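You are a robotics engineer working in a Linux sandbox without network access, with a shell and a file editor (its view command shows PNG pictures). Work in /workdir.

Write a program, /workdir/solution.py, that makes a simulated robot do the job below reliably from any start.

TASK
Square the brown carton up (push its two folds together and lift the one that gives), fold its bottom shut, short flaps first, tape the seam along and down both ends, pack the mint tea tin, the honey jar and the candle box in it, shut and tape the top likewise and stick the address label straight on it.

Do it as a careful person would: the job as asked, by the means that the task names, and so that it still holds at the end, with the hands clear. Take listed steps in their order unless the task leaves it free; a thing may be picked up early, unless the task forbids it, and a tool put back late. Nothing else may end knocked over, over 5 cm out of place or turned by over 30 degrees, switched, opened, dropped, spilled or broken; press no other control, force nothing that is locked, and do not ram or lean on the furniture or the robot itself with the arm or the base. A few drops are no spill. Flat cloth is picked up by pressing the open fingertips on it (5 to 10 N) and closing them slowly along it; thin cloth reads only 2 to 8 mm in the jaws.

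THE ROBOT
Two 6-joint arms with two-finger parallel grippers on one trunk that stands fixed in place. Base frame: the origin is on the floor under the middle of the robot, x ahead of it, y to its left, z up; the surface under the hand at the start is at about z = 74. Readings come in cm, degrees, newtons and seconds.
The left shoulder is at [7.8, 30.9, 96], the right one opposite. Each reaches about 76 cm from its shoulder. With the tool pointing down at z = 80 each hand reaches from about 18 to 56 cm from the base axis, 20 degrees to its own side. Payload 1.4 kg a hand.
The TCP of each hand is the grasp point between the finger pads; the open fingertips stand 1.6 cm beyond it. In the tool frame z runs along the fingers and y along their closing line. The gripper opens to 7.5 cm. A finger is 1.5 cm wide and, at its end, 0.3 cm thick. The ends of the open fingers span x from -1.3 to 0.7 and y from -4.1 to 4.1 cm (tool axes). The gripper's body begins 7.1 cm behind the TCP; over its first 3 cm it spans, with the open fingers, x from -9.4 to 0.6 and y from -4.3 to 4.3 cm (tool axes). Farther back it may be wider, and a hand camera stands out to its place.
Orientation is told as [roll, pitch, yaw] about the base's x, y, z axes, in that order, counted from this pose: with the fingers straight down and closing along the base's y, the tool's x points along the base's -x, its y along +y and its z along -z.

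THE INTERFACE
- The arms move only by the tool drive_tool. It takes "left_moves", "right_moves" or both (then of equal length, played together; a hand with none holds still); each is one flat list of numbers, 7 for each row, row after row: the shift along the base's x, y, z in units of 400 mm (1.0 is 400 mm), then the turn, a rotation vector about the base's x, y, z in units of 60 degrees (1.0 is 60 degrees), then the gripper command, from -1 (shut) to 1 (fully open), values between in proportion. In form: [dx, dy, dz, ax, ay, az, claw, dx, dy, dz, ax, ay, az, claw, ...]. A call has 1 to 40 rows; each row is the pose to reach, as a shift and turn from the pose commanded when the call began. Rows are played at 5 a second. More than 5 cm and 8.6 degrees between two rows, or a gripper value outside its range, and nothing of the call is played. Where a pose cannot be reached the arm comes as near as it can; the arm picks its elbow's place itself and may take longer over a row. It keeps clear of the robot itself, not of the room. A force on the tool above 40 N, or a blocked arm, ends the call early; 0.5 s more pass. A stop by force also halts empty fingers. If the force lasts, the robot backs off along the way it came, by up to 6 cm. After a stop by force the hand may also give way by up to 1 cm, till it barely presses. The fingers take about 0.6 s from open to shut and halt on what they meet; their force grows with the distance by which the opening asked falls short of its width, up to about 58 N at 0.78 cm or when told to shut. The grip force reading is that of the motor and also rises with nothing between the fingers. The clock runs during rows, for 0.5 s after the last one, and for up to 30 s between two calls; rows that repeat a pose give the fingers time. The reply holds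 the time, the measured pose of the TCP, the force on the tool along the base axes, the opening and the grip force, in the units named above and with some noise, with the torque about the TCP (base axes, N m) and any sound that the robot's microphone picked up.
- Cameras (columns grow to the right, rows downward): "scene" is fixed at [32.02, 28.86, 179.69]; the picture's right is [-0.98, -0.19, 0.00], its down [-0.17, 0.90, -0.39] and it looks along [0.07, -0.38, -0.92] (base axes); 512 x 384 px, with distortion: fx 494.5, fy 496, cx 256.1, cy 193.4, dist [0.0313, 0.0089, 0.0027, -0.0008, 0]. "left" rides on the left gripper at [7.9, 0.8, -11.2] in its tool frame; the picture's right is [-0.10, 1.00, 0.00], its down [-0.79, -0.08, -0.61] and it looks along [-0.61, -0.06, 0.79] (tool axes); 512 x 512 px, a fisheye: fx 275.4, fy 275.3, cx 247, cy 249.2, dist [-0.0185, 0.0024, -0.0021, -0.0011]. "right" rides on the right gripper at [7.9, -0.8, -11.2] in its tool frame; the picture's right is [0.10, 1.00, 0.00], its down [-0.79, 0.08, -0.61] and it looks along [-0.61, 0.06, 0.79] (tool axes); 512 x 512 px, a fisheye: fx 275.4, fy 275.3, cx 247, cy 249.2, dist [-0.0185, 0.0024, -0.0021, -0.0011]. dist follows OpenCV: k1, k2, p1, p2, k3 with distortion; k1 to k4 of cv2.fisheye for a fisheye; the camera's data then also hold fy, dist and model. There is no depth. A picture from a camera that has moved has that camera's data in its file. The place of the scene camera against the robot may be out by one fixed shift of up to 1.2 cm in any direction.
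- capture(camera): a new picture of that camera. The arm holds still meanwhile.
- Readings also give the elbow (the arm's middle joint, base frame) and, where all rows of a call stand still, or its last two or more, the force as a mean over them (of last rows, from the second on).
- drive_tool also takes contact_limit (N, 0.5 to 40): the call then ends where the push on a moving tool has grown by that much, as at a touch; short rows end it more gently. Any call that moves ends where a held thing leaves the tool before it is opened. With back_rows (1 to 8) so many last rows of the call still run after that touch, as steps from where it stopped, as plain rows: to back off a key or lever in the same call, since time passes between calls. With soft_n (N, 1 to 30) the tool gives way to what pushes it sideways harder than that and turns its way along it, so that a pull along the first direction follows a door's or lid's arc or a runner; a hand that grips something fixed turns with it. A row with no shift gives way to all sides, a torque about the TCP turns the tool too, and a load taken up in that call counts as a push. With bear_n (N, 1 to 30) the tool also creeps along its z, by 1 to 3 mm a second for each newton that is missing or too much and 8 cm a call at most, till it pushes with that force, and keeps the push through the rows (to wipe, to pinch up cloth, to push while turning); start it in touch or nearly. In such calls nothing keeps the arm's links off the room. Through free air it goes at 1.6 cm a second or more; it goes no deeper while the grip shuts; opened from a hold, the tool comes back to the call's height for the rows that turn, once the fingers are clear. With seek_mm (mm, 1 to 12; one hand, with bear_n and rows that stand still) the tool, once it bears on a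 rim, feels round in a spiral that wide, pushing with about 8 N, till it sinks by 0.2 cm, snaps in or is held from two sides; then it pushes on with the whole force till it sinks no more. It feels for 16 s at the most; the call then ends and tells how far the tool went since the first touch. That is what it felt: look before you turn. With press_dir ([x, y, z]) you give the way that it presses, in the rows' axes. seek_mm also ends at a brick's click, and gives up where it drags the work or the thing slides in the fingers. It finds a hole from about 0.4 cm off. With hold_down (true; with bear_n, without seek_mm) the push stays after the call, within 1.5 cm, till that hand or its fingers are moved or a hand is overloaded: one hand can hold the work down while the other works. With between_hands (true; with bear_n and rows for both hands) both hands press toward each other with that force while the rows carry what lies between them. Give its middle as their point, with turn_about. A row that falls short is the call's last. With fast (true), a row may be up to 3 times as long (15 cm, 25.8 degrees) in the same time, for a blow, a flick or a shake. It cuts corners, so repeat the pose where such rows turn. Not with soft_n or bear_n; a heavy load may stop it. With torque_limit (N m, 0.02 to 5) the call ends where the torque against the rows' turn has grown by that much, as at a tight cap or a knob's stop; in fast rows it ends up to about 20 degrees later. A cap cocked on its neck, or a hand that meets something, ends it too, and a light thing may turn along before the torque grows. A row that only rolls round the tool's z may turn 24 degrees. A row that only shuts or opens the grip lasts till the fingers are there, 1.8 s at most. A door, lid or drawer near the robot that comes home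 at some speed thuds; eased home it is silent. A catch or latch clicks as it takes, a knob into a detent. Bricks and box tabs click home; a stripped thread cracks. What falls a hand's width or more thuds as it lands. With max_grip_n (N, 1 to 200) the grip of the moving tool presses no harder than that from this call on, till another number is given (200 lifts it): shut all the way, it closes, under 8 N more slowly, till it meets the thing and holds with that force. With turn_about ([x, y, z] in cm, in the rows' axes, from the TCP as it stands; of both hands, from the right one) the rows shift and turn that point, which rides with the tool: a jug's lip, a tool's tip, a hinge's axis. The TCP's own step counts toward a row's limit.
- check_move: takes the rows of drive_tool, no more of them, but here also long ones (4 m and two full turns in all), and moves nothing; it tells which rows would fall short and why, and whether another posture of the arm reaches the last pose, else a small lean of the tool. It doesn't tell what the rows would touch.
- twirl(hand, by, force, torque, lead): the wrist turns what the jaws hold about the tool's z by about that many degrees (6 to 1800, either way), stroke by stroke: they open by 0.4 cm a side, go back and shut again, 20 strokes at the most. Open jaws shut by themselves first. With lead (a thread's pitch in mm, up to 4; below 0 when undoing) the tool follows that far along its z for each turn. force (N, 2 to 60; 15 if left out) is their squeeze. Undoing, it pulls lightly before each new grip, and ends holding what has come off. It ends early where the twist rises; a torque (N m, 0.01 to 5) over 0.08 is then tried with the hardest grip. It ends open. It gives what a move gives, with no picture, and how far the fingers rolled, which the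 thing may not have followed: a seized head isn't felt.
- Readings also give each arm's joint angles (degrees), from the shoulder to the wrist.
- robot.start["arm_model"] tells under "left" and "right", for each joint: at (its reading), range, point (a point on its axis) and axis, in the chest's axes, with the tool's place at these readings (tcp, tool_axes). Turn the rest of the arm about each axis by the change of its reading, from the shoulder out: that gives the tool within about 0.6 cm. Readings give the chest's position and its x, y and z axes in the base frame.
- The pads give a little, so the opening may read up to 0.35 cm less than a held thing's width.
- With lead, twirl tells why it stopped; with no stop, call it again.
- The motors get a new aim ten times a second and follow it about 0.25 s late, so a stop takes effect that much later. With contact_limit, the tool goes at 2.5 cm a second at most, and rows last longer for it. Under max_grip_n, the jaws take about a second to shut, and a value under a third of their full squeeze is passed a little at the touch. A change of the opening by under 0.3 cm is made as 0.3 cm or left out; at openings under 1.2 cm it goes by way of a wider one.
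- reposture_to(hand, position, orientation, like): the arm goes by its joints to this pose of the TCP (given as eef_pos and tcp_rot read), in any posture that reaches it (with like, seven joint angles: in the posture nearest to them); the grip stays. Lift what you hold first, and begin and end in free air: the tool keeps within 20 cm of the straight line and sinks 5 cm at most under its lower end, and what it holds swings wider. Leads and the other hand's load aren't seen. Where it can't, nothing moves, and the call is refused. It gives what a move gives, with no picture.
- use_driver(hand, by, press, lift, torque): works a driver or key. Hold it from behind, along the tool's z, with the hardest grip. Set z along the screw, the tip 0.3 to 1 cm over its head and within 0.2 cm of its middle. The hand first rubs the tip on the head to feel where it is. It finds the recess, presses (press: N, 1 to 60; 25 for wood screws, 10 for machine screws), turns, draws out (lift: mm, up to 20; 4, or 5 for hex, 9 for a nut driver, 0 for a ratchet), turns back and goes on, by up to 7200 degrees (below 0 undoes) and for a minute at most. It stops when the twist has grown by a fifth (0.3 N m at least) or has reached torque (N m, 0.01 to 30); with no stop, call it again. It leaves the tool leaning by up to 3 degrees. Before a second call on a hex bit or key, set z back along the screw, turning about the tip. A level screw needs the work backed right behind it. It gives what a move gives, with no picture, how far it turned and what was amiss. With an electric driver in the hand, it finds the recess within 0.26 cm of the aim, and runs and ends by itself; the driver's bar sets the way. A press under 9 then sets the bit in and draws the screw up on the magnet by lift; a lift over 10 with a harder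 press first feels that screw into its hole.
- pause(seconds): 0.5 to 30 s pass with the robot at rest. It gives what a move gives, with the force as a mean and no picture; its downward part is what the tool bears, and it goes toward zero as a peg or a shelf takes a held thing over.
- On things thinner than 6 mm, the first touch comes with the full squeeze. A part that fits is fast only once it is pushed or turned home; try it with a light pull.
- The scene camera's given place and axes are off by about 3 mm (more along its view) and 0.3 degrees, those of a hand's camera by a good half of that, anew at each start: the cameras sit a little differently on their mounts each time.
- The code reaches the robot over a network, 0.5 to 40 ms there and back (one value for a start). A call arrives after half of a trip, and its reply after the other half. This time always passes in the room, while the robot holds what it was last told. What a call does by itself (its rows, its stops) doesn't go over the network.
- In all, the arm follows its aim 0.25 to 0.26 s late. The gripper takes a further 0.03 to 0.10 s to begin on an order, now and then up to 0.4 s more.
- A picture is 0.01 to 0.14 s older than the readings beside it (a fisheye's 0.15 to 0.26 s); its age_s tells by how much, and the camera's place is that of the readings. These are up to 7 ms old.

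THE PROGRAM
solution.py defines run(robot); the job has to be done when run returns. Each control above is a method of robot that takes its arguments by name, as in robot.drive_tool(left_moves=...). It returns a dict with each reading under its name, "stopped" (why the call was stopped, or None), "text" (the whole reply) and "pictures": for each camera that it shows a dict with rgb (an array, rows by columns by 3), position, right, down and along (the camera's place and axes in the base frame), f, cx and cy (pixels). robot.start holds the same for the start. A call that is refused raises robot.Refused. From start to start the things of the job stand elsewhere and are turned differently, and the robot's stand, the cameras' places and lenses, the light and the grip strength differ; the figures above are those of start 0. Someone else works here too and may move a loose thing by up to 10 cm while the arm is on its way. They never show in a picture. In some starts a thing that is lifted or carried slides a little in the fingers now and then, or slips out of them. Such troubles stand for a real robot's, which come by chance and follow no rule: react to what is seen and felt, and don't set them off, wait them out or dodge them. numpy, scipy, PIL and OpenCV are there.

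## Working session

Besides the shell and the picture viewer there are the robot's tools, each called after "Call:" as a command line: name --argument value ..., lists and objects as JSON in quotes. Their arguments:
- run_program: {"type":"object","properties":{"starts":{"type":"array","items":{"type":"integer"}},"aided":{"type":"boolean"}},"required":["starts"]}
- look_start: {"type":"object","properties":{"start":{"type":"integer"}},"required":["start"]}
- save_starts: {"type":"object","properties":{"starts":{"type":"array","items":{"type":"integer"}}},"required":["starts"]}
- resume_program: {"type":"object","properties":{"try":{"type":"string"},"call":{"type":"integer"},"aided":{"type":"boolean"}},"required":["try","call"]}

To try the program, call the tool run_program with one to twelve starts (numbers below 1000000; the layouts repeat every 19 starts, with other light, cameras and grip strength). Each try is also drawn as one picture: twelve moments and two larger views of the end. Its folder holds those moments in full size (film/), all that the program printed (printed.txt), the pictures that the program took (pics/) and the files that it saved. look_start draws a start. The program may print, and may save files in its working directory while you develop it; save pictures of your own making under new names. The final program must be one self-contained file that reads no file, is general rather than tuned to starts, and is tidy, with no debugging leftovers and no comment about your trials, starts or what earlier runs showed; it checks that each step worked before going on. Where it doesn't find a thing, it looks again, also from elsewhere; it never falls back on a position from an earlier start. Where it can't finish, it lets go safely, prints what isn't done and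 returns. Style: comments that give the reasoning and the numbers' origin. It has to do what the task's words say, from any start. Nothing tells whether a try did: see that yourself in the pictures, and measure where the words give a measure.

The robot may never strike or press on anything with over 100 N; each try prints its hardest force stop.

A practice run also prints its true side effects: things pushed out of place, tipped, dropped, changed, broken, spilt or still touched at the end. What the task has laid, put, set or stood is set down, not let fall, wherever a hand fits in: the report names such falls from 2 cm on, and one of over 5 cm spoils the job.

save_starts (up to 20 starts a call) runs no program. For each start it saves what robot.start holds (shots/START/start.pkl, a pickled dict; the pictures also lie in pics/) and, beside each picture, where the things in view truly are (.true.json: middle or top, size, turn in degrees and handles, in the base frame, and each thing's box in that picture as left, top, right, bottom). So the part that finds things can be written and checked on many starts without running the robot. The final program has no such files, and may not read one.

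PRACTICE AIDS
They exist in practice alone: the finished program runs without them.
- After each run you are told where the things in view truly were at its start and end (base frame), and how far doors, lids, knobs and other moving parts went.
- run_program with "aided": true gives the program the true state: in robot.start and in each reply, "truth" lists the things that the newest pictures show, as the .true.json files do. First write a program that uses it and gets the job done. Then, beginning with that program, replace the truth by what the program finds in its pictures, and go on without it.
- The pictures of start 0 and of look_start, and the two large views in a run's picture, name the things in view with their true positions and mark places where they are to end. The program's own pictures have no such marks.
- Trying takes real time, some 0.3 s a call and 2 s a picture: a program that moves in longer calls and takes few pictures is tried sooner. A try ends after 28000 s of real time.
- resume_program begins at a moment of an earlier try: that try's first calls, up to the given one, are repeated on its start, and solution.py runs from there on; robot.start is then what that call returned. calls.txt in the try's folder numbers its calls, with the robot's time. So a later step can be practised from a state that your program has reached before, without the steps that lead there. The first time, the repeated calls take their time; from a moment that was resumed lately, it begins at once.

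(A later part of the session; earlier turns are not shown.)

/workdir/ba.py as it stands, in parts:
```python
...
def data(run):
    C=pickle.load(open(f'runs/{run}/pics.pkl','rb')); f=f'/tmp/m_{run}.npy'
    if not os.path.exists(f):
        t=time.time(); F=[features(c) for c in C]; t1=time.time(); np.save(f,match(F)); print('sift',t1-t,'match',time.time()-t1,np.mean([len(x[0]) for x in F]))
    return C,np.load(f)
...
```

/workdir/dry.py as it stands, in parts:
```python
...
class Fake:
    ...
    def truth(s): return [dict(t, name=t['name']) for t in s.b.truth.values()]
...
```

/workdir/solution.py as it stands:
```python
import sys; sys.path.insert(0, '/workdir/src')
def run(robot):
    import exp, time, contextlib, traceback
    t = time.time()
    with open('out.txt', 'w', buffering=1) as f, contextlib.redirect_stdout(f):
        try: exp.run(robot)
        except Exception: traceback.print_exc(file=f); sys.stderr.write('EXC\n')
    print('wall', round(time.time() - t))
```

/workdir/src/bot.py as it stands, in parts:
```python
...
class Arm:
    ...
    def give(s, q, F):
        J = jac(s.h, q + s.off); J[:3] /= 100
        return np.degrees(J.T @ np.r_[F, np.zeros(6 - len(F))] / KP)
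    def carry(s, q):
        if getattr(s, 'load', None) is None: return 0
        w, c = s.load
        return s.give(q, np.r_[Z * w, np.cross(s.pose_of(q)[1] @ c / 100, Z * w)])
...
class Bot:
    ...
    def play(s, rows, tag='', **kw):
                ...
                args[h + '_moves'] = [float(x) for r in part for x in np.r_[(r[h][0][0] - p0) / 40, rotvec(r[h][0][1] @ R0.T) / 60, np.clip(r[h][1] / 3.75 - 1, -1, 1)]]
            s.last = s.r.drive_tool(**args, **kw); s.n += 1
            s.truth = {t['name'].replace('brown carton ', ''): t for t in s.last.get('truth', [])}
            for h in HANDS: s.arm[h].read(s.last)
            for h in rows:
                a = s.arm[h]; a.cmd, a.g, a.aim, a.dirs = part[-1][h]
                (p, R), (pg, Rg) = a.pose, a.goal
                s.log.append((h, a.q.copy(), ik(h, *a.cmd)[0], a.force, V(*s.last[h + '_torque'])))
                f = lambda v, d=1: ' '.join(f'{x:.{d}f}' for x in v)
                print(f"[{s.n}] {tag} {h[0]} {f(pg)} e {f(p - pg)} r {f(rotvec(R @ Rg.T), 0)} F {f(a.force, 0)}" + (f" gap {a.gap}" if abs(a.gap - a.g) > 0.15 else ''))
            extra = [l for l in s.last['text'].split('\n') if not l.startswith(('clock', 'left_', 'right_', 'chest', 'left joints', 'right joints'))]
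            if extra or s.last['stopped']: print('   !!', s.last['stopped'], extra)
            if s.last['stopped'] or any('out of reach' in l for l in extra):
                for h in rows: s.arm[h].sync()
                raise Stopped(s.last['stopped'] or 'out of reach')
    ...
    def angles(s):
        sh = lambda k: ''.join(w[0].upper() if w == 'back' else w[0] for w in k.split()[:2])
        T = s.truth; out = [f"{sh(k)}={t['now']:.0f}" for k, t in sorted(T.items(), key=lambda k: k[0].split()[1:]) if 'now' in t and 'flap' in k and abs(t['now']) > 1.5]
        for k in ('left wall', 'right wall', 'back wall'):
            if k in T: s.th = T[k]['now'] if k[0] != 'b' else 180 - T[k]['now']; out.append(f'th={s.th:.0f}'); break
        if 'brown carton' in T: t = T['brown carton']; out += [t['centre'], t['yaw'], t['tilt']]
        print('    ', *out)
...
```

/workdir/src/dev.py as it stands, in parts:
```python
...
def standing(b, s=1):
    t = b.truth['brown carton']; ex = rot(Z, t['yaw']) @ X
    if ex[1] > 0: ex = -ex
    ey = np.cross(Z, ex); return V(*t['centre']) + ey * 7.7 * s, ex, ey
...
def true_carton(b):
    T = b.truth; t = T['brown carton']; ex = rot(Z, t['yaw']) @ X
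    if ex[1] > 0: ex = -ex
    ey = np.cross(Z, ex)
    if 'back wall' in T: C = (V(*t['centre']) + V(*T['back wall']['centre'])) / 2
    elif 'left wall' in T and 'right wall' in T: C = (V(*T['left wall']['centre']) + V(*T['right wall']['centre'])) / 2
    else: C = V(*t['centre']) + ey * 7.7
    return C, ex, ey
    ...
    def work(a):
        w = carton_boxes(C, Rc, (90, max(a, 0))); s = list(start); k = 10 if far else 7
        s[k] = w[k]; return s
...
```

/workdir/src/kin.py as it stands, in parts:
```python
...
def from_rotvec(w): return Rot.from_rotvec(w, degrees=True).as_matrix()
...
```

```bash
mkdir -p /workdir/p && cd /workdir && cat > p/a_base.py <<'EOF'
"""Makes up a flat carton, packs three goods in it, tapes it shut and labels it.

The arms' readings are off by up to some centimetres, so the program first calibrates both arms from their cameras.
After that every step goes the same way: look, plan the hands' postures against a box model of the room, move,
and look again to see whether it worked. Lengths are in cm, angles in degrees, forces in N.
"""
import math
from dataclasses import dataclass, replace

import cv2
import numpy as np
from scipy.spatial.transform import Rotation, Slerp


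class Trouble(Exception):
    """A step could not be planned or did not work."""


class Stopped(Trouble):
    """The robot ended a move early."""


# ---------------------------------------------------------------- geometry

X, Y, Z = np.eye(3)
TABLE = 74.0


def vec(*values):
    return np.array(values, float)


def norm(v):
    return np.linalg.norm(v, axis=-1)


def unit(v):
    return v / norm(v)[..., None]


def dot(a, b):
    return (a * b).sum(-1)


def sin(degrees):
    return np.sin(np.radians(degrees))


def cos(degrees):
    return np.cos(np.radians(degrees))


def wrap(angle, period=360):
    return (angle + period / 2) % period - period / 2


def about(axis, degrees):
    """Rotation matrices about the x, y or z axis (0, 1, 2), one for each angle given."""
    R = np.zeros(np.shape(degrees) + (3, 3))
    i, j = (axis + 1) % 3, (axis + 2) % 3
    R[..., axis, axis] = 1
    R[..., i, i] = R[..., j, j] = cos(degrees)
    R[..., j, i] = sin(degrees)
    R[..., i, j] = -R[..., j, i]
    return R


def rx(degrees):
    return about(0, degrees)


def ry(degrees):
    return about(1, degrees)


def rz(degrees):
    return about(2, degrees)


def turned(rotation_vector):
    return Rotation.from_rotvec(rotation_vector, degrees=True).as_matrix()


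def rotvec(R):
    return Rotation.from_matrix(R).as_rotvec(degrees=True)


def apply(R, v):
    return (R @ v[..., None])[..., 0]


def frame(z, x):
    """The rotation with this z axis whose x axis is nearest to x."""
    z = unit(z)
    x = unit(x - z * (x @ z))
    return np.column_stack([x, np.cross(z, x), z])


def grid(*axes):
    return np.stack(np.meshgrid(*axes, indexing='ij'), -1).reshape(-1, len(axes)).astype(float)


def steps_between(a, b, step, turn):
    return max(1, math.ceil(max(norm(b[0] - a[0]) / step, norm(rotvec(b[1] @ a[1].T)) / turn)))


def between(a, b, count):
    """Evenly spaced poses (position, rotation) after a, up to b."""
    w = rotvec(b[1] @ a[1].T)
    return [(a[0] + (b[0] - a[0]) * t, turned(w * t) @ a[1]) for t in np.arange(1, count + 1) / count]


def box(centre, size, R=np.eye(3)):
    return vec(*centre), R, vec(*size) / 2


def bar(a, b, width):
    return box((a + b) / 2, (width, width, norm(b - a) + width / 2), frame(b - a, vec(0.01, 0.02, 1)))


def box_distance(points, boxes):
    """Distance of each point to the nearest box, negative inside it."""
    points = points.astype(np.float32)
    least = np.full(points.shape[:-1], 99, np.float32)
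    for centre, R, half in boxes:
        out = np.abs(points @ R.astype(np.float32) - (centre @ R).astype(np.float32)) - half.astype(np.float32)
        most = np.maximum(np.maximum(out[..., 0], out[..., 1]), out[..., 2])
        out = np.maximum(out, 0)
        least = np.minimum(least, np.where(most > 0, np.sqrt(np.einsum('...i,...i', out, out)), most))
    return least


def search(cost, low, high, tries=3000, rounds=5):
    """Least cost within bounds, by random tries that narrow round the best few. cost takes rows of parameters."""
    rng = np.random.default_rng(0)
    low, high = vec(*low), vec(*high)
    x = rng.uniform(low, high, (tries, len(low)))
    f = cost(x)
    for i in range(rounds):
        best = np.argsort(f)[:max(2, 24 >> i)]
        spread = np.minimum(high - low, 90) * 0.12 * 0.65 ** i
        new = np.clip(x[rng.choice(best, 240)] + rng.normal(0, spread, (240, len(low))), low, high)
        x, f = np.vstack([x[best], new]), np.r_[f[best], cost(new)]
    return x[f.argmin()], f.min()


# ---------------------------------------------------------------- kinematics

# Link lengths and joint ranges as robot.start["arm_model"] has them, for the six joints that move.
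# side is +1 for the left arm and -1 for the right one, which is its mirror image.
UPPER_ARM, FOREARM, WRIST_LINK, ELBOW_BEND = 26.4, 25.22, 7.41, 13.76
WRIST = vec(-4.395, 0, -16.6)          # where the last two axes cross, in the tool frame
Q_MIN, Q_MAX = vec(-148, -88, 2, -88, 2, -118), vec(173, 118, 175, 88, 178, 118)
DOWN = np.diag([-1.0, 1.0, -1.0])      # the tool's axes at roll = pitch = yaw = 0
TIP = vec(-0.3, 0, 1.6)                # the middle of the fingers' ends, in the tool frame


def shoulder(side):
    return vec(6, 30 * side, 96)


def chain(side, q):
    """Tool position and rotation for joint angles q, with a point on each joint's axis and that axis."""
    swing = rz(-side * q[..., 0])
    outward, across = swing[..., 0], swing[..., 1]

    def link(pitch, length):
        return length * (outward * sin(pitch)[..., None] + Z * cos(pitch)[..., None])

    pitch = q[..., 1:4].sum(-1)
    base = shoulder(side) + 0 * outward
    hinge = base + 2 * outward
    elbow = hinge + link(q[..., 1], UPPER_ARM)
    knuckle = elbow + link(q[..., 1] + q[..., 2] - ELBOW_BEND, FOREARM)
    wrist = knuckle + link(pitch, WRIST_LINK)
    last = swing @ ry(pitch)
    R = last @ rx(-side * (q[..., 4] - 90)) @ rz(-side * q[..., 5])
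    axes = [-side * Z, across, across, across, -side * last[..., 0], -side * R[..., 2]]
    return wrist - R @ WRIST, R, [base, hinge, elbow, knuckle, wrist, wrist], axes


def forward(side, q):
    return chain(side, q)[:2]


def inverse(side, p, R):
    """Joint angles for tool poses, elbow up. Out of reach the elbow comes out straight."""
    wrist = p + R @ WRIST - shoulder(side)
    azimuth = np.degrees(np.arctan2(wrist[..., 1], wrist[..., 0]))
    swing, z = rz(azimuth), R[..., 2]
    pitch = (np.degrees(np.arctan2(dot(z, swing[..., 0]), z[..., 2])) + 30) % 360 - 30
    q5 = 90 + side * np.degrees(np.arcsin(np.clip(dot(z, swing[..., 1]), -1, 1)))
    axis5 = (swing @ ry(pitch))[..., 0]
    q6 = side * np.degrees(np.arctan2(dot(axis5, R[..., 1]), dot(axis5, R[..., 0])))
    out = np.hypot(wrist[..., 0], wrist[..., 1]) - 2 - WRIST_LINK * sin(pitch)
    up = wrist[..., 2] - WRIST_LINK * cos(pitch)
    bend = np.degrees(np.arccos(np.clip((out ** 2 + up ** 2 - UPPER_ARM ** 2 - FOREARM ** 2) / (2 * UPPER_ARM * FOREARM), -1, 1)))
    q2 = np.degrees(np.arctan2(out, up) - np.arctan2(FOREARM * sin(bend), UPPER_ARM + FOREARM * cos(bend)))
    q3 = bend + ELBOW_BEND
    return np.stack([-side * azimuth, q2, q3, pitch - q2 - q3, q5, q6], -1)


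def tip_at(point, R):
    """The tool pose that puts the fingertips at this point."""
    return point - R @ TIP, R
EOF
cat > p/b_robot.py <<'EOF'
# ---------------------------------------------------------------- arms

# The joints are springs. These stiffnesses (N m/rad), link masses (kg) and the friction in Arm.lead are fitted to
# the difference between commanded and measured joint angles.
STIFFNESS = vec(80, 80, 80, 10, 10, 10)
MASSES = (1.2, 1.0, 0.45, 0.35, 0.75)
NO_FORCE = np.zeros(3)


class Arm:
    """One arm. Joint angles are always those that it reports; poses are where the tool truly is."""

    def __init__(self, name, reply):
        self.name, self.side = name, 1 if name == 'left' else -1
        self.offsets, self.shift = np.zeros(6), np.zeros(3)       # of the joints' zeros and of the whole arm
        self.eye_shift, self.eye_turn = np.zeros(3), np.eye(3)    # of the camera on its mount
        self.let_go()
        self.read(reply)
        self.rest()
        self.grip = self.gap

    def let_go(self):
        self.held = np.zeros((0, 4))      # balls (x, y, z, radius) that fill what it carries, in the tool frame
        self.load = (0, np.zeros(3))      # that thing's weight and centre of mass

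    def read(self, reply):
        angles = Rotation.from_euler('xyz', reply[self.name + '_tcp_rot'], degrees=True)
        self.reading = vec(*reply[self.name + '_eef_pos']), angles.as_matrix() @ DOWN
        # Both are rounded, so their mean is finer than either. The third of the seven joints never moves.
        self.q = (inverse(self.side, *self.reading) + np.delete(reply[self.name + '_joint angles'], 2)) / 2
        self.gap = reply[self.name + '_finger_gap']

    def rest(self):
        """Takes the place where the arm stands as its aim, as the robot does after a stop."""
        self.command, self.aim = self.reading, self.q.copy()
        self.heading, self.trim = np.zeros(6), np.zeros(6)

    def pose_at(self, q):
        p, R = forward(self.side, q + self.offsets)
        return p + self.shift, R

    @property
    def pose(self):
        return self.pose_at(self.q)

    @property
    def goal(self):
        return self.pose_at(self.aim)

    @property
    def tip(self):
        p, R = self.pose
        return p + R @ TIP

    @property
    def lag(self):
        """How far the fingertips stand from their aim: the surest sign of contact on these soft arms."""
        p, R = self.goal
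        return self.tip - p - R @ TIP

    def margin(self, q):
        """Degrees to the nearest joint limit, which binds the true and the reported angle, or to a stretched elbow."""
        low, high = q + np.minimum(self.offsets, 0), q + np.maximum(self.offsets, 0)
        return np.minimum(np.minimum(low - Q_MIN, Q_MAX - high).min(-1) - 1.5, low[..., 2] - 34)

    def solve(self, p, R):
        q = inverse(self.side, p - self.shift, R) - self.offsets
        return q, self.margin(q)

    def lead(self, q, heading, push):
        """How far the command must lie beyond q for the arm to get there and push with this force (and torque)."""
        p, R, joints, axes = chain(self.side, q + self.offsets)

        def torques(point, force):
            return vec(*[np.cross(point - joint, force) @ axis for joint, axis in zip(joints, axes)]) / 100

        wanted = torques(p, push[:3]) + torques(p + R @ self.load[1], Z * self.load[0])
        if len(push) == 6:
            wanted += np.array(axes) @ push[3:] / 100
        # Friction grows with the weight that a joint bears.
        middles = ((joints[1] + joints[2]) / 2, (joints[2] + joints[3]) / 2, joints[3], joints[4], joints[4] + R @ vec(0.5, 0, 6))
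        borne = sum(torques(c, Z * 9.8 * m) * (np.arange(6) <= i + 1) for i, (m, c) in enumerate(zip(MASSES, middles)))
        friction = vec(0.3, 0.25, 0.3, 0.5, 0.58, 0.55) + vec(0, 0.11, 0.11, 0.4, 1.2, 0) * abs(borne)
        return np.degrees(wanted / STIFFNESS) + heading * friction + vec(0, 0, -0.2, 0, 0, 0) + self.trim


class Rig:
    """The robot's controls in terms of true poses and of forces."""

    def __init__(self, robot):
        self.robot = robot
        self.left, self.right = self.arms = Arm('left', robot.start), Arm('right', robot.start)
        self.heard = ''

    def other(self, arm):
        return self.right if arm is self.left else self.left

    def capture(self, name):
        return Camera(name, self.robot.capture(camera=name)['pictures'][name], self)

    def play(self, rows, **options):
        """Runs {arm: [(joint angles, force), ...]}, all lists equally long."""
        commands = {}
        for arm, own in rows.items():
            before, heading, commands[arm] = arm.aim, arm.heading, []
            for q, push in own:
                # Friction turns round as soon as a joint has gone a tenth of a degree the other way.
                heading = np.clip(heading + (q - before) / 0.1, -1, 1)
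                ahead = np.clip(q + arm.lead(q, heading, push), Q_MIN + 0.3, Q_MAX - 0.3)
                commands[arm].append((forward(arm.side, ahead), q, heading))
                before = q
        # The lead may stretch a row beyond the 5 cm and 8.6 degrees that are allowed.
        sequence, last = [], {arm: arm.command for arm in rows}
        for row in zip(*commands.values()):
            row = dict(zip(rows, row))
            count = max(steps_between(last[arm], row[arm][0], 4.9, 8.4) for arm in rows)
            parts = {arm: between(last[arm], row[arm][0], count) for arm in rows}
            sequence += [{arm: (parts[arm][i], *row[arm][1:]) for arm in rows} for i in range(count)]
            last = {arm: row[arm][0] for arm in rows}
        for i in range(0, len(sequence), 40):
            self.drive(sequence[i:i + 40], options)

    def drive(self, part, options):
        moves = {}
        for arm in part[0]:
            p0, R0 = arm.command
            poses = [row[arm][0] for row in part]
            moves[arm.name + '_moves'] = [float(v) for p, R in poses
                                          for v in (*(p - p0) / 40, *rotvec(R @ R0.T) / 60, arm.grip / 3.75 - 1)]
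        try:
            reply = self.robot.drive_tool(**moves, **options)
        except self.robot.Refused as refusal:
            raise Stopped(str(refusal))
        for arm in self.arms:
            arm.read(reply)
        lines = reply['text'].split('\n')
        self.heard += ' '.join(line for line in lines if line.startswith('heard'))
        why = reply['stopped'] or ' '.join(line for line in lines if 'out of reach' in line or 'would meet' in line)
        for arm in part[0]:
            arm.command, arm.aim, arm.heading = part[-1][arm]
            if why:
                arm.rest()
        if why:
            raise Stopped(why)

    def follow(self, paths, step=1.0, hold=0, steer=(), **options):
        """Takes each arm in {arm: [(position, rotation[, force]), ...]} through its poses, in straight lines.

        Arms in steer make up for their lag every third row, and so overcome a resistance that isn't known.
        """
        rows, last = {arm: [] for arm in paths}, {arm: arm.goal for arm in paths}
        for poses in zip(*paths.values()):
            count = max(steps_between(last[arm], pose, step, min(3 * step + 1.5, 7)) for arm, pose in zip(paths, poses))
            for arm, pose in zip(paths, poses):
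                for p, R in between(last[arm], pose, count):
                    q, margin = arm.solve(p, R)
                    if margin < -1:
                        raise Trouble(f'the {arm.name} arm cannot reach {p.round()}')
                    rows[arm].append((q, pose[2] if len(pose) > 2 else NO_FORCE))
                last[arm] = pose
        rows = {arm: own + own[-1:] * hold for arm, own in rows.items()}
        total = len(next(iter(rows.values())))
        chunk = 3 if steer else total
        for i in range(0, total, chunk):
            self.play({arm: own[i:i + chunk] for arm, own in rows.items()}, **options)
            for arm in steer:
                arm.trim = np.clip(arm.trim + 0.8 * (arm.aim - arm.q), -TRIM_LIMIT, TRIM_LIMIT)

    def move(self, arm, *poses, **options):
        self.follow({arm: poses}, **options)

    def shift(self, arm, by, **options):
        p, R = arm.goal
        self.move(arm, (p + by, R), **options)

    def settle(self, arm):
        """Works off the few millimetres by which an arm comes to rest beside its aim."""
        for _ in range(3):
            if norm(arm.lag) < 0.15:
                break
            arm.trim = np.clip(arm.trim + 0.8 * (arm.aim - arm.q), -TRIM_LIMIT, TRIM_LIMIT)
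            self.move(arm, arm.goal, hold=1)

    def jaws(self, arm, gap, **options):
        arm.grip = float(np.clip(gap, 0, 7.5))
        self.move(arm, arm.goal, hold=6 if gap == 0 else 3, **options)


TRIM_LIMIT = vec(4, 4, 4, 12, 12, 8)      # degrees; about 12 N at the fingertips


# ---------------------------------------------------------------- cameras

# What the shut gripper covers of its own camera's picture, and the fisheye's image circle.
GRIPPER_OUTLINE = np.array([(245, 200), (272, 243), (316, 298), (330, 335), (388, 338), (388, 422), (338, 457), (338, 512),
                            (156, 512), (156, 457), (104, 422), (104, 338), (162, 335), (176, 295), (218, 243)])
HAND_MASK = cv2.fillPoly(cv2.circle(np.zeros((512, 512), np.uint8), (247, 249), 292, 255, -1), [GRIPPER_OUTLINE], 0)


class Camera:
    """One picture with the lens and the place that it was taken from."""

    def __init__(self, name, data, rig):
        self.name, self.rgb = name, data['rgb']
        self.focal, self.centre = vec(data['f'], data.get('fy', data['f'])), vec(data['cx'], data['cy'])
        self.lens, self.fisheye = vec(*data.get('dist', [0] * 5)), data.get('model') == 'fisheye'
        u, _, vt = np.linalg.svd(np.column_stack([data['right'], data['down'], data['along']]))
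        self.given = vec(*data['position']), u @ vt
        self.postures = {arm.name: (arm.q.copy(), arm.gap) for arm in rig.arms}
        self.mask = HAND_MASK if self.fisheye else np.full(self.rgb.shape[:2], 255, np.uint8)
        for arm in rig.arms:
            if arm.name == name:
                p, R = arm.reading
                self.given = (self.given[0] - p) @ R, R.T @ self.given[1]
        self.place(rig)

    def place(self, rig):
        """Sets the camera's true pose from the rig's calibration."""
        if self.name == 'scene':
            self.p, self.R = self.given[0] + rig.scene_shift, rig.scene_turn @ self.given[1]
        else:
            arm = getattr(rig, self.name)
            p, R = arm.pose_at(self.postures[self.name][0])
            self.p, self.R = p + R @ (self.given[0] + arm.eye_shift), R @ arm.eye_turn @ self.given[1]

    def distort(self, x, y):
        k = self.lens
        r2 = x * x + y * y
        gain = 1 + r2 * (k[0] + r2 * (k[1] + r2 * k[4]))
        return np.stack([x * gain + 2 * k[2] * x * y + k[3] * (r2 + 2 * x * x), y * gain + k[2] * (r2 + 2 * y * y) + 2 * k[3] * x * y], -1)

    def stretch(self, angle):
        k, a2 = self.lens, angle * angle
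        return 1 + a2 * (k[0] + a2 * (k[1] + a2 * (k[2] + a2 * k[3])))

    def project(self, points):
        c = (points - self.p) @ self.R
        if self.fisheye:
            r = np.hypot(c[..., 0], c[..., 1]) + 1e-9
            angle = np.minimum(np.arctan2(r, c[..., 2]), 1.4)
            return c[..., :2] * (angle * self.stretch(angle) / r)[..., None] * self.focal + self.centre
        depth = np.maximum(c[..., 2], 1)
        return self.distort(np.clip(c[..., 0] / depth, -2, 2), np.clip(c[..., 1] / depth, -2, 2)) * self.focal + self.centre

    def rays(self, pixels):
        """Unit vectors toward these pixels, in the camera's axes."""
        seen = (pixels - self.centre) / self.focal
        if self.fisheye:
            r = angle = norm(seen) + 1e-9
            for _ in range(6):
                angle = r / self.stretch(angle)
            return np.c_[seen * (np.sin(angle) / r)[:, None], np.cos(angle)]
        ideal = seen
        for _ in range(6):
            ideal = ideal + seen - self.distort(*ideal.T)
        return unit(np.c_[ideal, np.ones(len(ideal))])
EOF
python3 - <<'EOF'
import re
s=open('/workdir/p/b_robot.py').read()
s=s.replace("        self.heard = ''\n\n    def other","        self.scene_shift, self.scene_turn = np.zeros(3), np.eye(3)\n        self.heard = ''\n\n    def other")
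s=s.replace("\n\nTRIM_LIMIT = vec(4, 4, 4, 12, 12, 8)      # degrees; about 12 N at the fingertips\n","")
s=s.replace("NO_FORCE = np.zeros(3)\n","TRIM_LIMIT = vec(4, 4, 4, 12, 12, 8)      # degrees of extra lead, about 12 N at the fingertips\nNO_FORCE = np.zeros(3)\n")
open('/workdir/p/b_robot.py','w').write(s)
EOF
cat > p/c_plan.py <<'EOF'
# ---------------------------------------------------------------- clearance and paths

# The robot's own platform, mast and head, measured in its pictures, and the table.
PLATFORM = box((0, 0, 84), (31.6, 90, 8.4))
BODY = [PLATFORM, box((-4.6, 0, 115), (7, 7, 60)), box((-3, 0, 146), (20, 26, 16))]
TABLE_TOP = box((60, 0, TABLE - 5), (90, 200, 10))
EYE = vec(7.9, 0.8, -11.2)             # the left hand's camera in its tool frame; the right one's is mirrored

# Tool rotations to choose from: every 10 degrees of lean, and every 15 degrees about the fingers.
ROTATIONS = np.array([rz(way) @ ry(-lean) @ rz(roll - way) @ DOWN for lean in range(0, 100, 10)
                      for way in np.arange(0, 360, 360 / max(1, round(30 * sin(lean)))) for roll in range(0, 360, 15)])


def hand_balls(side, gap):
    """Balls (x, y, z, radius) that outline the hand in the tool frame.

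    A finger is a wedge: from its end it thickens by 21 degrees on the outside and widens by 55 degrees toward -x.
    """
    balls, half = [], gap / 2
    for back in (0, 1, 2, 3.2, 4.5, 5.9):
        thick, wide = 0.3 + 0.39 * back, 1.1 + 1.45 * back
        balls += [(x, y, 1.6 - back, 0) for x in np.linspace(0.3, 0.3 - wide, 2 + int(back / 2)) for y in (-half - thick, half + thick)]
        r, cores = (0.9 * thick, [0]) if gap < 1 else (thick / 2, [-half - thick / 2, half + thick / 2])
        balls += [(x, y, 1.6 - back, r) for x in np.linspace(0.3 - r, 0.3 - wide + 1.8 * r, 3) for y in cores if back]
    rails = ((-5.3, max(3.6, half + 1.9)), (-7.5, 3.5))
    balls += [(x, y, z, 0.8) for x in np.linspace(-8.7, -0.3, 5) for z, wide in rails for y in np.linspace(-wide, wide, 5)]
    balls += [(-4.4, 0, z, 3.0) for z in (-10, -12.5, -15, -17.5)]
    balls += [(8.6, 0.8 * side, -12.1, 1.9), (5.2, 0.5 * side, -12, 1.1), (2, 0.3 * side, -11.6, 1.1)]
    return np.array(balls)


def forearm_start(joints, axes):
    """The forearm is cranked: it starts beside the elbow."""
    d = joints[3] - joints[2]
    return joints[3] - (d * cos(ELBOW_BEND) + np.cross(axes[1], d) * sin(ELBOW_BEND)) * cos(ELBOW_BEND)


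def arm_balls(side, q, hand):
    """Centres, for each row of q, and radii of the hand's balls and of 12 more along the arm, the upper arm's last."""
    p, R, joints, axes = chain(side, q)
    crank = forearm_start(joints, axes)
    links = [joints[4] + (joints[3] - joints[4]) * t for t in (0.4, 1)]
    links += [joints[3] + (crank - joints[3]) * t for t in (0.17, 0.34, 0.5, 0.67, 0.84)]
    links += [joints[2] + (joints[1] - joints[2]) * t for t in (0.2, 0.4, 0.6)] + [joints[2], crank]
    centres = np.concatenate([p[:, None] + hand[:, :3] @ R.transpose(0, 2, 1), np.stack(links, 1)], 1)
    return centres, np.r_[hand[:, 3], [4.2] * 10, 6, 6]


def link_boxes(side, q, gap, shift=0):
    p, R, joints, axes = chain(side, q)
    crank = forearm_start(joints, axes)
    hand = (((-1.5, 0, 0.1), (4, gap + 2, 3)), ((-3.5, 0, -3), (8, gap + 5, 3)), ((-4.5, 0, -6.4), (10, max(10, gap + 5.7), 4)),
            ((-4.4, 0, -14), (6, 6, 12)), ((6.5, 0.8 * side, -11.7), (8, 4.5, 4.5)))
    boxes = [box(p + R @ vec(*centre), size, R) for centre, size in hand]
    boxes += [bar(joints[3], joints[4], 6.5), bar(crank, joints[3], 7), bar(joints[1], joints[2], 7.5),
              box((joints[2] + crank) / 2, (10, 10, 15), frame(crank - joints[2], axes[1]))]
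    return [(centre + shift, axes, half) for centre, axes, half in boxes]


@dataclass
class Space:
    """What an arm has to keep clear of."""
    things: list
    work: list = ()        # what the fingertips are to touch: the nearer to them, the less room is asked for
    guarded: list = ()     # the other arm as the robot believes it to stand, which its own guard goes by

    def plus(self, things=(), work=()):
        return Space([*self.things, *things], [*self.work, *work], self.guarded)

    def beside(self, arm, q=None, gap=None):
        """The same with this arm standing in it."""
        q, gap = arm.aim if q is None else q, arm.grip if gap is None else gap
        p, R = arm.pose_at(q)
        held = [box(p + R @ ball[:3], [1.8 * ball[3]] * 3, R) for ball in arm.held]
        return Space([*self.things, *link_boxes(arm.side, q + arm.offsets, gap, arm.shift), *held], self.work, link_boxes(arm.side, q, gap))


def clearance(arm, q, gap, space):
    """The least distance between the arm and the things in space, for each row of q."""
    q, bare = np.atleast_2d(q), hand_balls(arm.side, gap)
    hand = np.vstack([bare, arm.held])
    centres, radii = arm_balls(arm.side, q + arm.offsets, hand)
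    centres += arm.shift
    room = box_distance(centres, space.things) - radii
    if len(space.work):
        far = np.r_[norm(np.c_[hand[:, 0], abs(hand[:, 1]) - gap / 2, hand[:, 2]] - TIP), [30] * 12]
        near = box_distance(centres, space.work) - radii + 0.3 * (far < 3)
        room = np.minimum(room, np.where(far < 1.5, 9, near * np.maximum(1, 10 / np.maximum(far, 1))))
    centres, radii = arm_balls(arm.side, q, bare)
    guard = (box_distance(centres, space.guarded) - radii).min(1) - 1
    platform = (box_distance(centres[:, :-5], [PLATFORM]) - radii[:-5]).min(1) - 0.5
    return np.minimum(room.min(1), np.minimum(guard, platform))


def strain(margin, room=2.0):
    """Cost of a posture: nothing with 12 degrees to the joints' limits and 2 cm of room."""
    return np.where(margin < 1, 999, np.maximum(2 - margin / 6, 0) ** 2 + 9 * np.maximum(2 - room, 0) ** 2)


def thread(arm, stages, gap=0, stiff=1.0, keep=400):
    """Picks one pose of each stage (positions, rotations, costs, space) so that all fit and the joints move little.

    Returns the poses and their total cost.
    """
    layers = []
    for positions, rotations, costs, space in stages:
        positions = np.broadcast_to(positions, (len(rotations), 3))
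        q, margin = arm.solve(positions, rotations)
        costs = costs + 0 * margin
        ok = np.flatnonzero(margin >= 1)
        if not len(ok):
            raise Trouble(f'the {arm.name} arm cannot reach {positions[0].round()}')
        # Clearance is dear, so it is reckoned for a random share of the candidates when there are very many.
        ok = ok[np.argsort(strain(margin[ok]) + costs[ok] + np.random.default_rng(0).uniform(0, 2, len(ok)))[:4 * keep]]
        cost = strain(margin[ok], clearance(arm, q[ok], gap, space)) + costs[ok]
        best = np.argsort(cost)[:keep]
        ok, cost, back = ok[best], cost[best], None
        if layers:
            q0, cost0 = layers[-1][2:4]
            ways = cost0 + stiff * (dot(q[ok], q[ok])[:, None] + dot(q0, q0) - 2 * q[ok] @ q0.T) / 900
            back, cost = ways.argmin(1), cost + ways.min(1)
        layers.append((positions[ok], rotations[ok], q[ok], cost, back))
    k = layers[-1][3].argmin()
    total, poses = layers[-1][3][k], []
    for positions, rotations, _, _, back in layers[::-1]:
        poses.append((positions[k], rotations[k]))
        k = None if back is None else back[k]
    return poses[::-1], total


def track(arm, points, spaces, costs=0, rotations=ROTATIONS, gap=0, stiff=2.0):
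    """A tool rotation for each of the points that the fingertips are to pass, and the cost of them all."""
    stages = [(point - rotations @ TIP, rotations, costs, space) for point, space in zip(points, spaces)]
    poses, total = thread(arm, stages, gap, stiff)
    return [R for _, R in poses], total


def blend(keys, rotations):
    """A function that interpolates the rotations given at these values of its argument."""
    order = np.argsort(keys)
    slerp = Slerp(vec(*keys)[order], Rotation.from_matrix(np.array(rotations)[order]))
    return lambda key: slerp(np.clip(key, min(keys), max(keys))).as_matrix()


def joint_line(side, q0, q1, step, turn):
    """Postures on the straight line in joint space, no farther apart than this at the tool."""
    p, R = forward(side, q0 + np.linspace(0, 1, 9)[:, None] * (q1 - q0))
    longest = max(norm(np.diff(p, axis=0)).max() / step, norm(rotvec(R[1:] @ R[:-1].transpose(0, 2, 1))).max() / turn)
    count = max(1, math.ceil(8 * longest))
    return q0 + np.arange(1, count + 1)[:, None] / count * (q1 - q0)


def find_path(arm, q0, q1, gap, space, upright=None, room=2.0):
    """Postures to pass on the way to q1. upright: a direction in the tool frame that is to stay within 40 degrees of up."""
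    ends = np.array([q0, q1])
    end_room, end_places = clearance(arm, ends, gap, space), forward(arm.side, ends)[0]

    def free(a, b):
        q = joint_line(arm.side, a, b, 1.5, 4)
        p, R = arm.pose_at(q)
        # Where an end lies close to something, the room asked for grows with the distance from that end.
        needed = (end_room - 0.25 + 0.15 * norm(forward(arm.side, q)[0][:, None] - end_places)).min(1)
        level = upright is None or (R @ upright)[:, 2].min() > cos(40)
        return level and (clearance(arm, q, gap, space) >= np.minimum(needed, room)).all()

    if free(q0, q1):
        return [q1]
    rng = np.random.default_rng(1)
    from_start, to_end = [], []
    for i in range(600):
        p, R = arm.pose_at(q0 + (q1 - q0) * rng.choice([0, 1, rng.random()]))
        spread = 1 + i / 60
        via, margin = arm.solve(p + rng.normal(0, 3 * spread, 3) + Z * rng.uniform(3, 12) - R[:, 2] * rng.uniform(0, 8),
                                turned(rng.normal(0, 6 * spread, 3)) @ R)
        if margin < 3 or abs(via[4] - 90) > 78 or clearance(arm, via, gap, space)[0] < room:
            continue
        first, last = free(q0, via), free(via, q1)
        if first and last:
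            return [via, q1]
        for second in to_end[-6:] if first else ():
            if free(via, second):
                return [via, second, q1]
        for before in from_start[-6:] if last else ():
            if free(before, via):
                return [before, via, q1]
        from_start += [via] * first
        to_end += [via] * last
    raise Trouble(f'no free way for the {arm.name} arm')


def travel(rig, arm, pose, space, gap=None, upright=None, hold=1):
    """Takes an arm through free air to a pose."""
    q, margin = arm.solve(*pose)
    if margin < -1:
        raise Trouble(f'the {arm.name} arm cannot reach {pose[0].round()}')
    gap = arm.grip if gap is None else gap
    path = find_path(arm, arm.aim, q, max(gap, arm.gap), space.beside(rig.other(arm)), upright)
    postures = np.vstack([joint_line(arm.side, a, b, 3.5, 7) for a, b in zip([arm.aim] + path, path)] + [q] * hold)
    arm.grip, arm.trim = gap, np.zeros(6)
    rig.play({arm: [(posture, NO_FORCE) for posture in postures]})


def park(rig, arm, space):
    """Takes an arm out to its own side, high over the table and out of the other's way."""
    travel(rig, arm, arm.pose_at(vec(-35, -10, 98, 72, 90, 0)), space, gap=0)
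EOF
cat > p/d_calib.py <<'EOF'
# ---------------------------------------------------------------- calibration

# Before anything has been seen: nothing on the table is over 8 cm high, except for the leaflet on its stand at the back.
UNSEEN = Space(BODY + [box((60, 0, TABLE), (90, 200, 16)), box((62, -17, 87.3), (1, 66, 32.8), ry(36))])


def calibration_postures(arm, count):
    """Postures that spread all joints over the range that the job uses, with the camera toward the back of the table."""
    q = np.random.default_rng(1).uniform((-25, -20, 45, -40, 35, -105), (65, 60, 140, 75, 145, 105), (12000, 6))
    p, R = forward(arm.side, q)
    inside = (abs(p - vec(38, 15 * arm.side, 96)) < vec(14, 40, 8)).all(1) & (R[:, 2, 2] < -0.2)
    facing = dot(R @ vec(-0.35, 0, 0.94), unit(vec(60, -15, 80) - p - R @ EYE)) > 0.72
    q = q[inside & facing]
    left = list(q[clearance(arm, q, 0, UNSEEN) > 4.5][:count])
    order = [arm.aim]
    while left:
        order.append(left.pop(int(np.argmin([abs(posture - order[-1]).max() for posture in left]))))
    return order[1:]


def matched_rays(views):
    """SIFT matches between all pairs of views: both views' numbers, and both rays in their cameras' axes."""
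    found = []
    for view in views:
        sift = cv2.SIFT_create(1200, contrastThreshold=0.02, enable_precise_upscale=True)
        points, looks = sift.detectAndCompute(cv2.cvtColor(view.rgb, cv2.COLOR_RGB2GRAY), view.mask)
        found.append((view.rays(np.array([point.pt for point in points])), np.sqrt(looks / looks.sum(1, keepdims=True))))
    rows = []
    for i, (rays_i, looks_i) in enumerate(found):
        for j, (rays_j, looks_j) in enumerate(found[:i]):
            alike = looks_i @ looks_j.T
            own, partner = np.arange(len(alike)), alike.argmax(1)
            best, mutual = alike[own, partner], alike.argmax(0)[partner] == own
            alike[own, partner] = 0
            good = mutual & (1 - best < 0.6 * (1 - alike.max(1)))
            if good.sum() >= 8:
                rows.append(np.c_[np.tile((i, j), (good.sum(), 1)), rays_i[good], rays_j[partner[good]]])
    rows = np.vstack(rows)
    rows = rows[::max(1, len(rows) // 10000)]
    return rows[:, 0].astype(int), rows[:, 1].astype(int), rows[:, 2:5], rows[:, 5:]


def ray_misses(views, matches):
    """By how many pixels each pair of rays misses, and the point where they come closest."""
    i, j, a, b = matches
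    places, axes = np.array([view.p for view in views]), np.array([view.R for view in views])
    a, b, baseline = apply(axes[i], a), apply(axes[j], b), places[j] - places[i]
    plane_a, plane_b, across = np.cross(baseline, a), np.cross(baseline, b), np.cross(a, b)
    miss = 275 * dot(plane_a, b) / np.sqrt(dot(plane_a, plane_a) + dot(plane_b, plane_b) + 1e-6)
    return miss, places[i] + a * (dot(plane_b, across) / (dot(across, across) + 1e-9))[:, None]


def fit_rig(rig, views):
    """Sets the joints' zeros, the arms' shifts and the cameras' mounts so that matching rays meet.

    Returns the matched points in space.
    """
    matches = matched_rays(views)
    # Spread of each unknown beforehand, after what the robot's description says: first the scene camera, then each arm.
    spread = np.r_[[0.8] * 3, [0.3] * 3, np.tile([6] * 6 + [3] * 3 + [0.25] * 3 + [0.2] * 3, 2)]

    def misses(x):
        rig.scene_shift, rig.scene_turn = x[:3], turned(x[3:6])
        for arm, own in zip(rig.arms, x[6:].reshape(2, -1)):
            arm.offsets, arm.shift, arm.eye_shift, arm.eye_turn = own[:6], own[6:9], own[9:12], turned(own[12:])
        for view in views:
            view.place(rig)
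        return ray_misses(views, matches)

    x = np.zeros(len(spread))
    for scale in np.repeat((30, 15, 8, 4, 2, 1, 0.7, 0.7), 2):      # pixels beyond which a match counts less and less
        miss = misses(x)[0]
        weight = 0.3 / scale / (1 + (miss / scale) ** 2)
        slopes = np.array([(misses(x + d)[0] - miss) * 1000 * weight for d in np.eye(len(x)) / 1000])
        x = x - np.linalg.solve(slopes @ slopes.T + np.diag(spread ** -2), slopes @ (miss * weight) + x / spread ** 2)
    miss, points = misses(x)
    if (abs(miss) < 2).mean() < 0.4:
        raise Trouble('the cameras do not agree with one another')
    return points[abs(miss) < 1]


def calibration_views(rig, count=16):
    for arm in rig.arms:
        park(rig, arm, UNSEEN)
    views = [rig.capture('scene')]
    for arm in rig.arms:
        for q in calibration_postures(arm, count):
            # Three rows at rest, because a hand camera's picture is up to a quarter of a second old.
            travel(rig, arm, arm.pose_at(q), UNSEEN, hold=3)
            views.append(rig.capture(arm.name))
        park(rig, arm, UNSEEN)
    return views
EOF
cat > p/z_dev.py <<'EOF'
# ---------------------------------------------------------------- DEV ONLY
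import pickle, sys, time, contextlib, traceback, os
np.set_printoptions(precision=1, suppress=True, linewidth=200)
class Dev:
    n = 0; truth = {}; fresh = {}; pics = []; calls = 0
def note_truth(reply):
    Dev.fresh = {t['name'].replace('brown carton ', ''): t for t in reply.get('truth', [])}; Dev.truth.update(Dev.fresh)
def fmt(v, d=1): return ' '.join(f'{x:.{d}f}' for x in v)
def flaps_text():
    T = Dev.fresh; sh = lambda k: ''.join(w[0].upper() if w == 'back' else w[0] for w in k.split()[:2])
    out = [f"{sh(k)}={t['now']:.0f}" for k, t in sorted(T.items(), key=lambda k: k[0].split()[1:]) if 'now' in t and 'flap' in k and abs(t['now']) > 1.5 and not ('bottom' in k and abs(t['now'] - 90) < 0.5)]
    for k in ('left wall', 'right wall', 'back wall'):
        if k in T: out.append('th=%.0f' % (T[k]['now'] if k[0] != 'b' else 180 - T[k]['now'])); break
    if 'brown carton' in T: t = T['brown carton']; out.append(f"{fmt(t['centre'])} y{t['yaw']:.0f} t{t['tilt']}")
    return ' '.join(out)
class Spy:
    def __init__(s, robot): s.r = robot; s.start = robot.start; s.Refused = robot.Refused; note_truth(robot.start)
    def __getattr__(s, k):
        def call(**kw):
            r = getattr(s.r, k)(**kw); Dev.n += 1; note_truth(r); Dev.reply = r; return r
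        return call
_drive, _capture = Rig.drive, Rig.capture
def drive(self, part, options):
    try: _drive(self, part, options)
    finally:
        extra = [l for l in Dev.reply['text'].split('\n') if not l.startswith(('clock', 'left_', 'right_', 'chest', 'left joints', 'right joints'))]
        print(f'[{Dev.n}]', ' | '.join(f"{a.name[0]} {fmt(a.goal[0] + a.goal[1] @ TIP)} e {fmt(a.lag)} F {fmt(Dev.reply[a.name + '_force'], 0)}" + (f' gap {a.gap}' if abs(a.gap - a.grip) > 0.15 else '') for a in part[0]), '|', flaps_text(), *(['!!', Dev.reply['stopped'], *extra] if extra or Dev.reply['stopped'] else []))
def capture(self, name):
    c = _capture(self, name); c.truth = dict(Dev.truth); c.fresh = set(Dev.fresh); c.n = Dev.n; Dev.pics.append(c); return c
Rig.drive, Rig.capture = drive, capture
class Pickler(pickle.Pickler):
    def persistent_id(s, o):
        if isinstance(o, Spy): return 'robot'
        if isinstance(o, type) and o.__name__ in globals() and globals()[o.__name__] is o and o.__module__ == __name__: return 'class:' + o.__name__
def save(obj, path):
    with open(path, 'wb') as f: Pickler(f).dump(obj)
def load(path, robot=None):
    with open(path, 'rb') as f:
        u = pickle.Unpickler(f); u.persistent_load = lambda k: robot if k == 'robot' else globals()[k[6:]]; return u.load()
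def dev_main(robot):
    rig = Rig(robot); views = calibration_views(rig); t = time.process_time(); points = fit_rig(rig, views); print('fit', time.process_time() - t)
    for a in rig.arms: print(a.name, a.offsets, a.shift, a.eye_shift)
    print('scene', rig.scene_shift); save((rig, points, Dev.truth, Dev.n), 'rig.pkl')
def run(robot):
    t = time.time()
    with open('out.txt', 'w', buffering=1) as f, contextlib.redirect_stdout(f):
        try: dev_main(Spy(robot))
        except Exception: traceback.print_exc(file=f); sys.stderr.write('EXC\n')
    save(Dev.pics, 'pics.pkl'); print('wall', round(time.time() - t), 'cpu', round(time.process_time()))
EOF
cat > build.py <<'EOF'
"""build.py [final]: joins the parts into solution.py (and sol.py, the dev build for offline tools)."""
import glob, sys
parts = sorted(glob.glob('/workdir/p/[a-y]_*.py')); body = '\n\n'.join(open(f).read() for f in parts)
dev = body + '\n\n' + open('/workdir/p/z_dev.py').read()
open('/workdir/sol.py', 'w').write(dev)
open('/workdir/solution.py', 'w').write(body if 'final' in sys.argv else dev)
EOF
python3 build.py && cat > fake.py <<'EOF'
"""A robot that simply obeys."""
import pickle, numpy as np, sol
from sol import *
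class Fake:
    class Refused(Exception): pass
    def __init__(s, n):
        s.start = pickle.load(open(f'/workdir/shots/{n}/start.pkl', 'rb')); s.last = {k: v for k, v in s.start.items() if k != 'pictures'}; s.rows = 0
        s.cmd = {h: Arm(h, s.last).reading for h in ('left', 'right')}
    def drive_tool(s, **k):
        r = s.last = dict(s.last, text='clock', stopped=None)
        for h, side in (('left', 1), ('right', -1)):
            if h + '_moves' in k:
                m = vec(*k[h + '_moves'][-7:]); p, R = s.cmd[h]; s.cmd[h] = p, R = p + m[:3] * 40, turned(m[3:6] * 60) @ R; n = len(k[h + '_moves']) // 7
                r[h + '_eef_pos'], r[h + '_tcp_rot'], r[h + '_joint angles'], r[h + '_finger_gap'] = list(p), list(Rotation.from_matrix(R @ DOWN.T).as_euler('xyz', degrees=True)), list(np.insert(inverse(side, p, R), 2, 0)), round((m[6] + 1) * 3.75, 2)
        s.rows += n + 2.5
        return r
    def capture(s, camera): return dict(pictures=s.start['pictures'])
EOF
python3 - <<'EOF'
import io, contextlib, time
from fake import *
for n in (0,2,5,7,11):
    f=Fake(n); rig=Rig(Spy(f)); t=time.time()
    with contextlib.redirect_stdout(io.StringIO()): v=calibration_views(rig)
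    print(n,len(v),f.rows/5,time.time()-t)
sys.path.insert(0,'src'); import bot as B, kin as K
q=vec(20,10,100,40,70,30); a=B.Arm('right',f.last); a.load=(4.2,vec(8,2,1)); b=rig.right; b.load=a.load
print(a.friction(q)+a.give(q,vec(3,2,1,.1,.2,.3))+a.carry(q)+a.bias, b.lead(q,np.ones(6),vec(3,2,1,10,20,30)))
EOF
```

```text
0 33 100.8 0.6300203800201416
2 33 102.6 0.650144100189209
5 33 102.0 0.6400942802429199
7 33 102.6 0.631859302520752
11 33 102.6 0.639702558517456
[ 0.56 -0.04 -0.83 -3.61 -4.05  2.09] [ 0.56 -0.04 -0.83 -3.61 -4.05  2.09]
```

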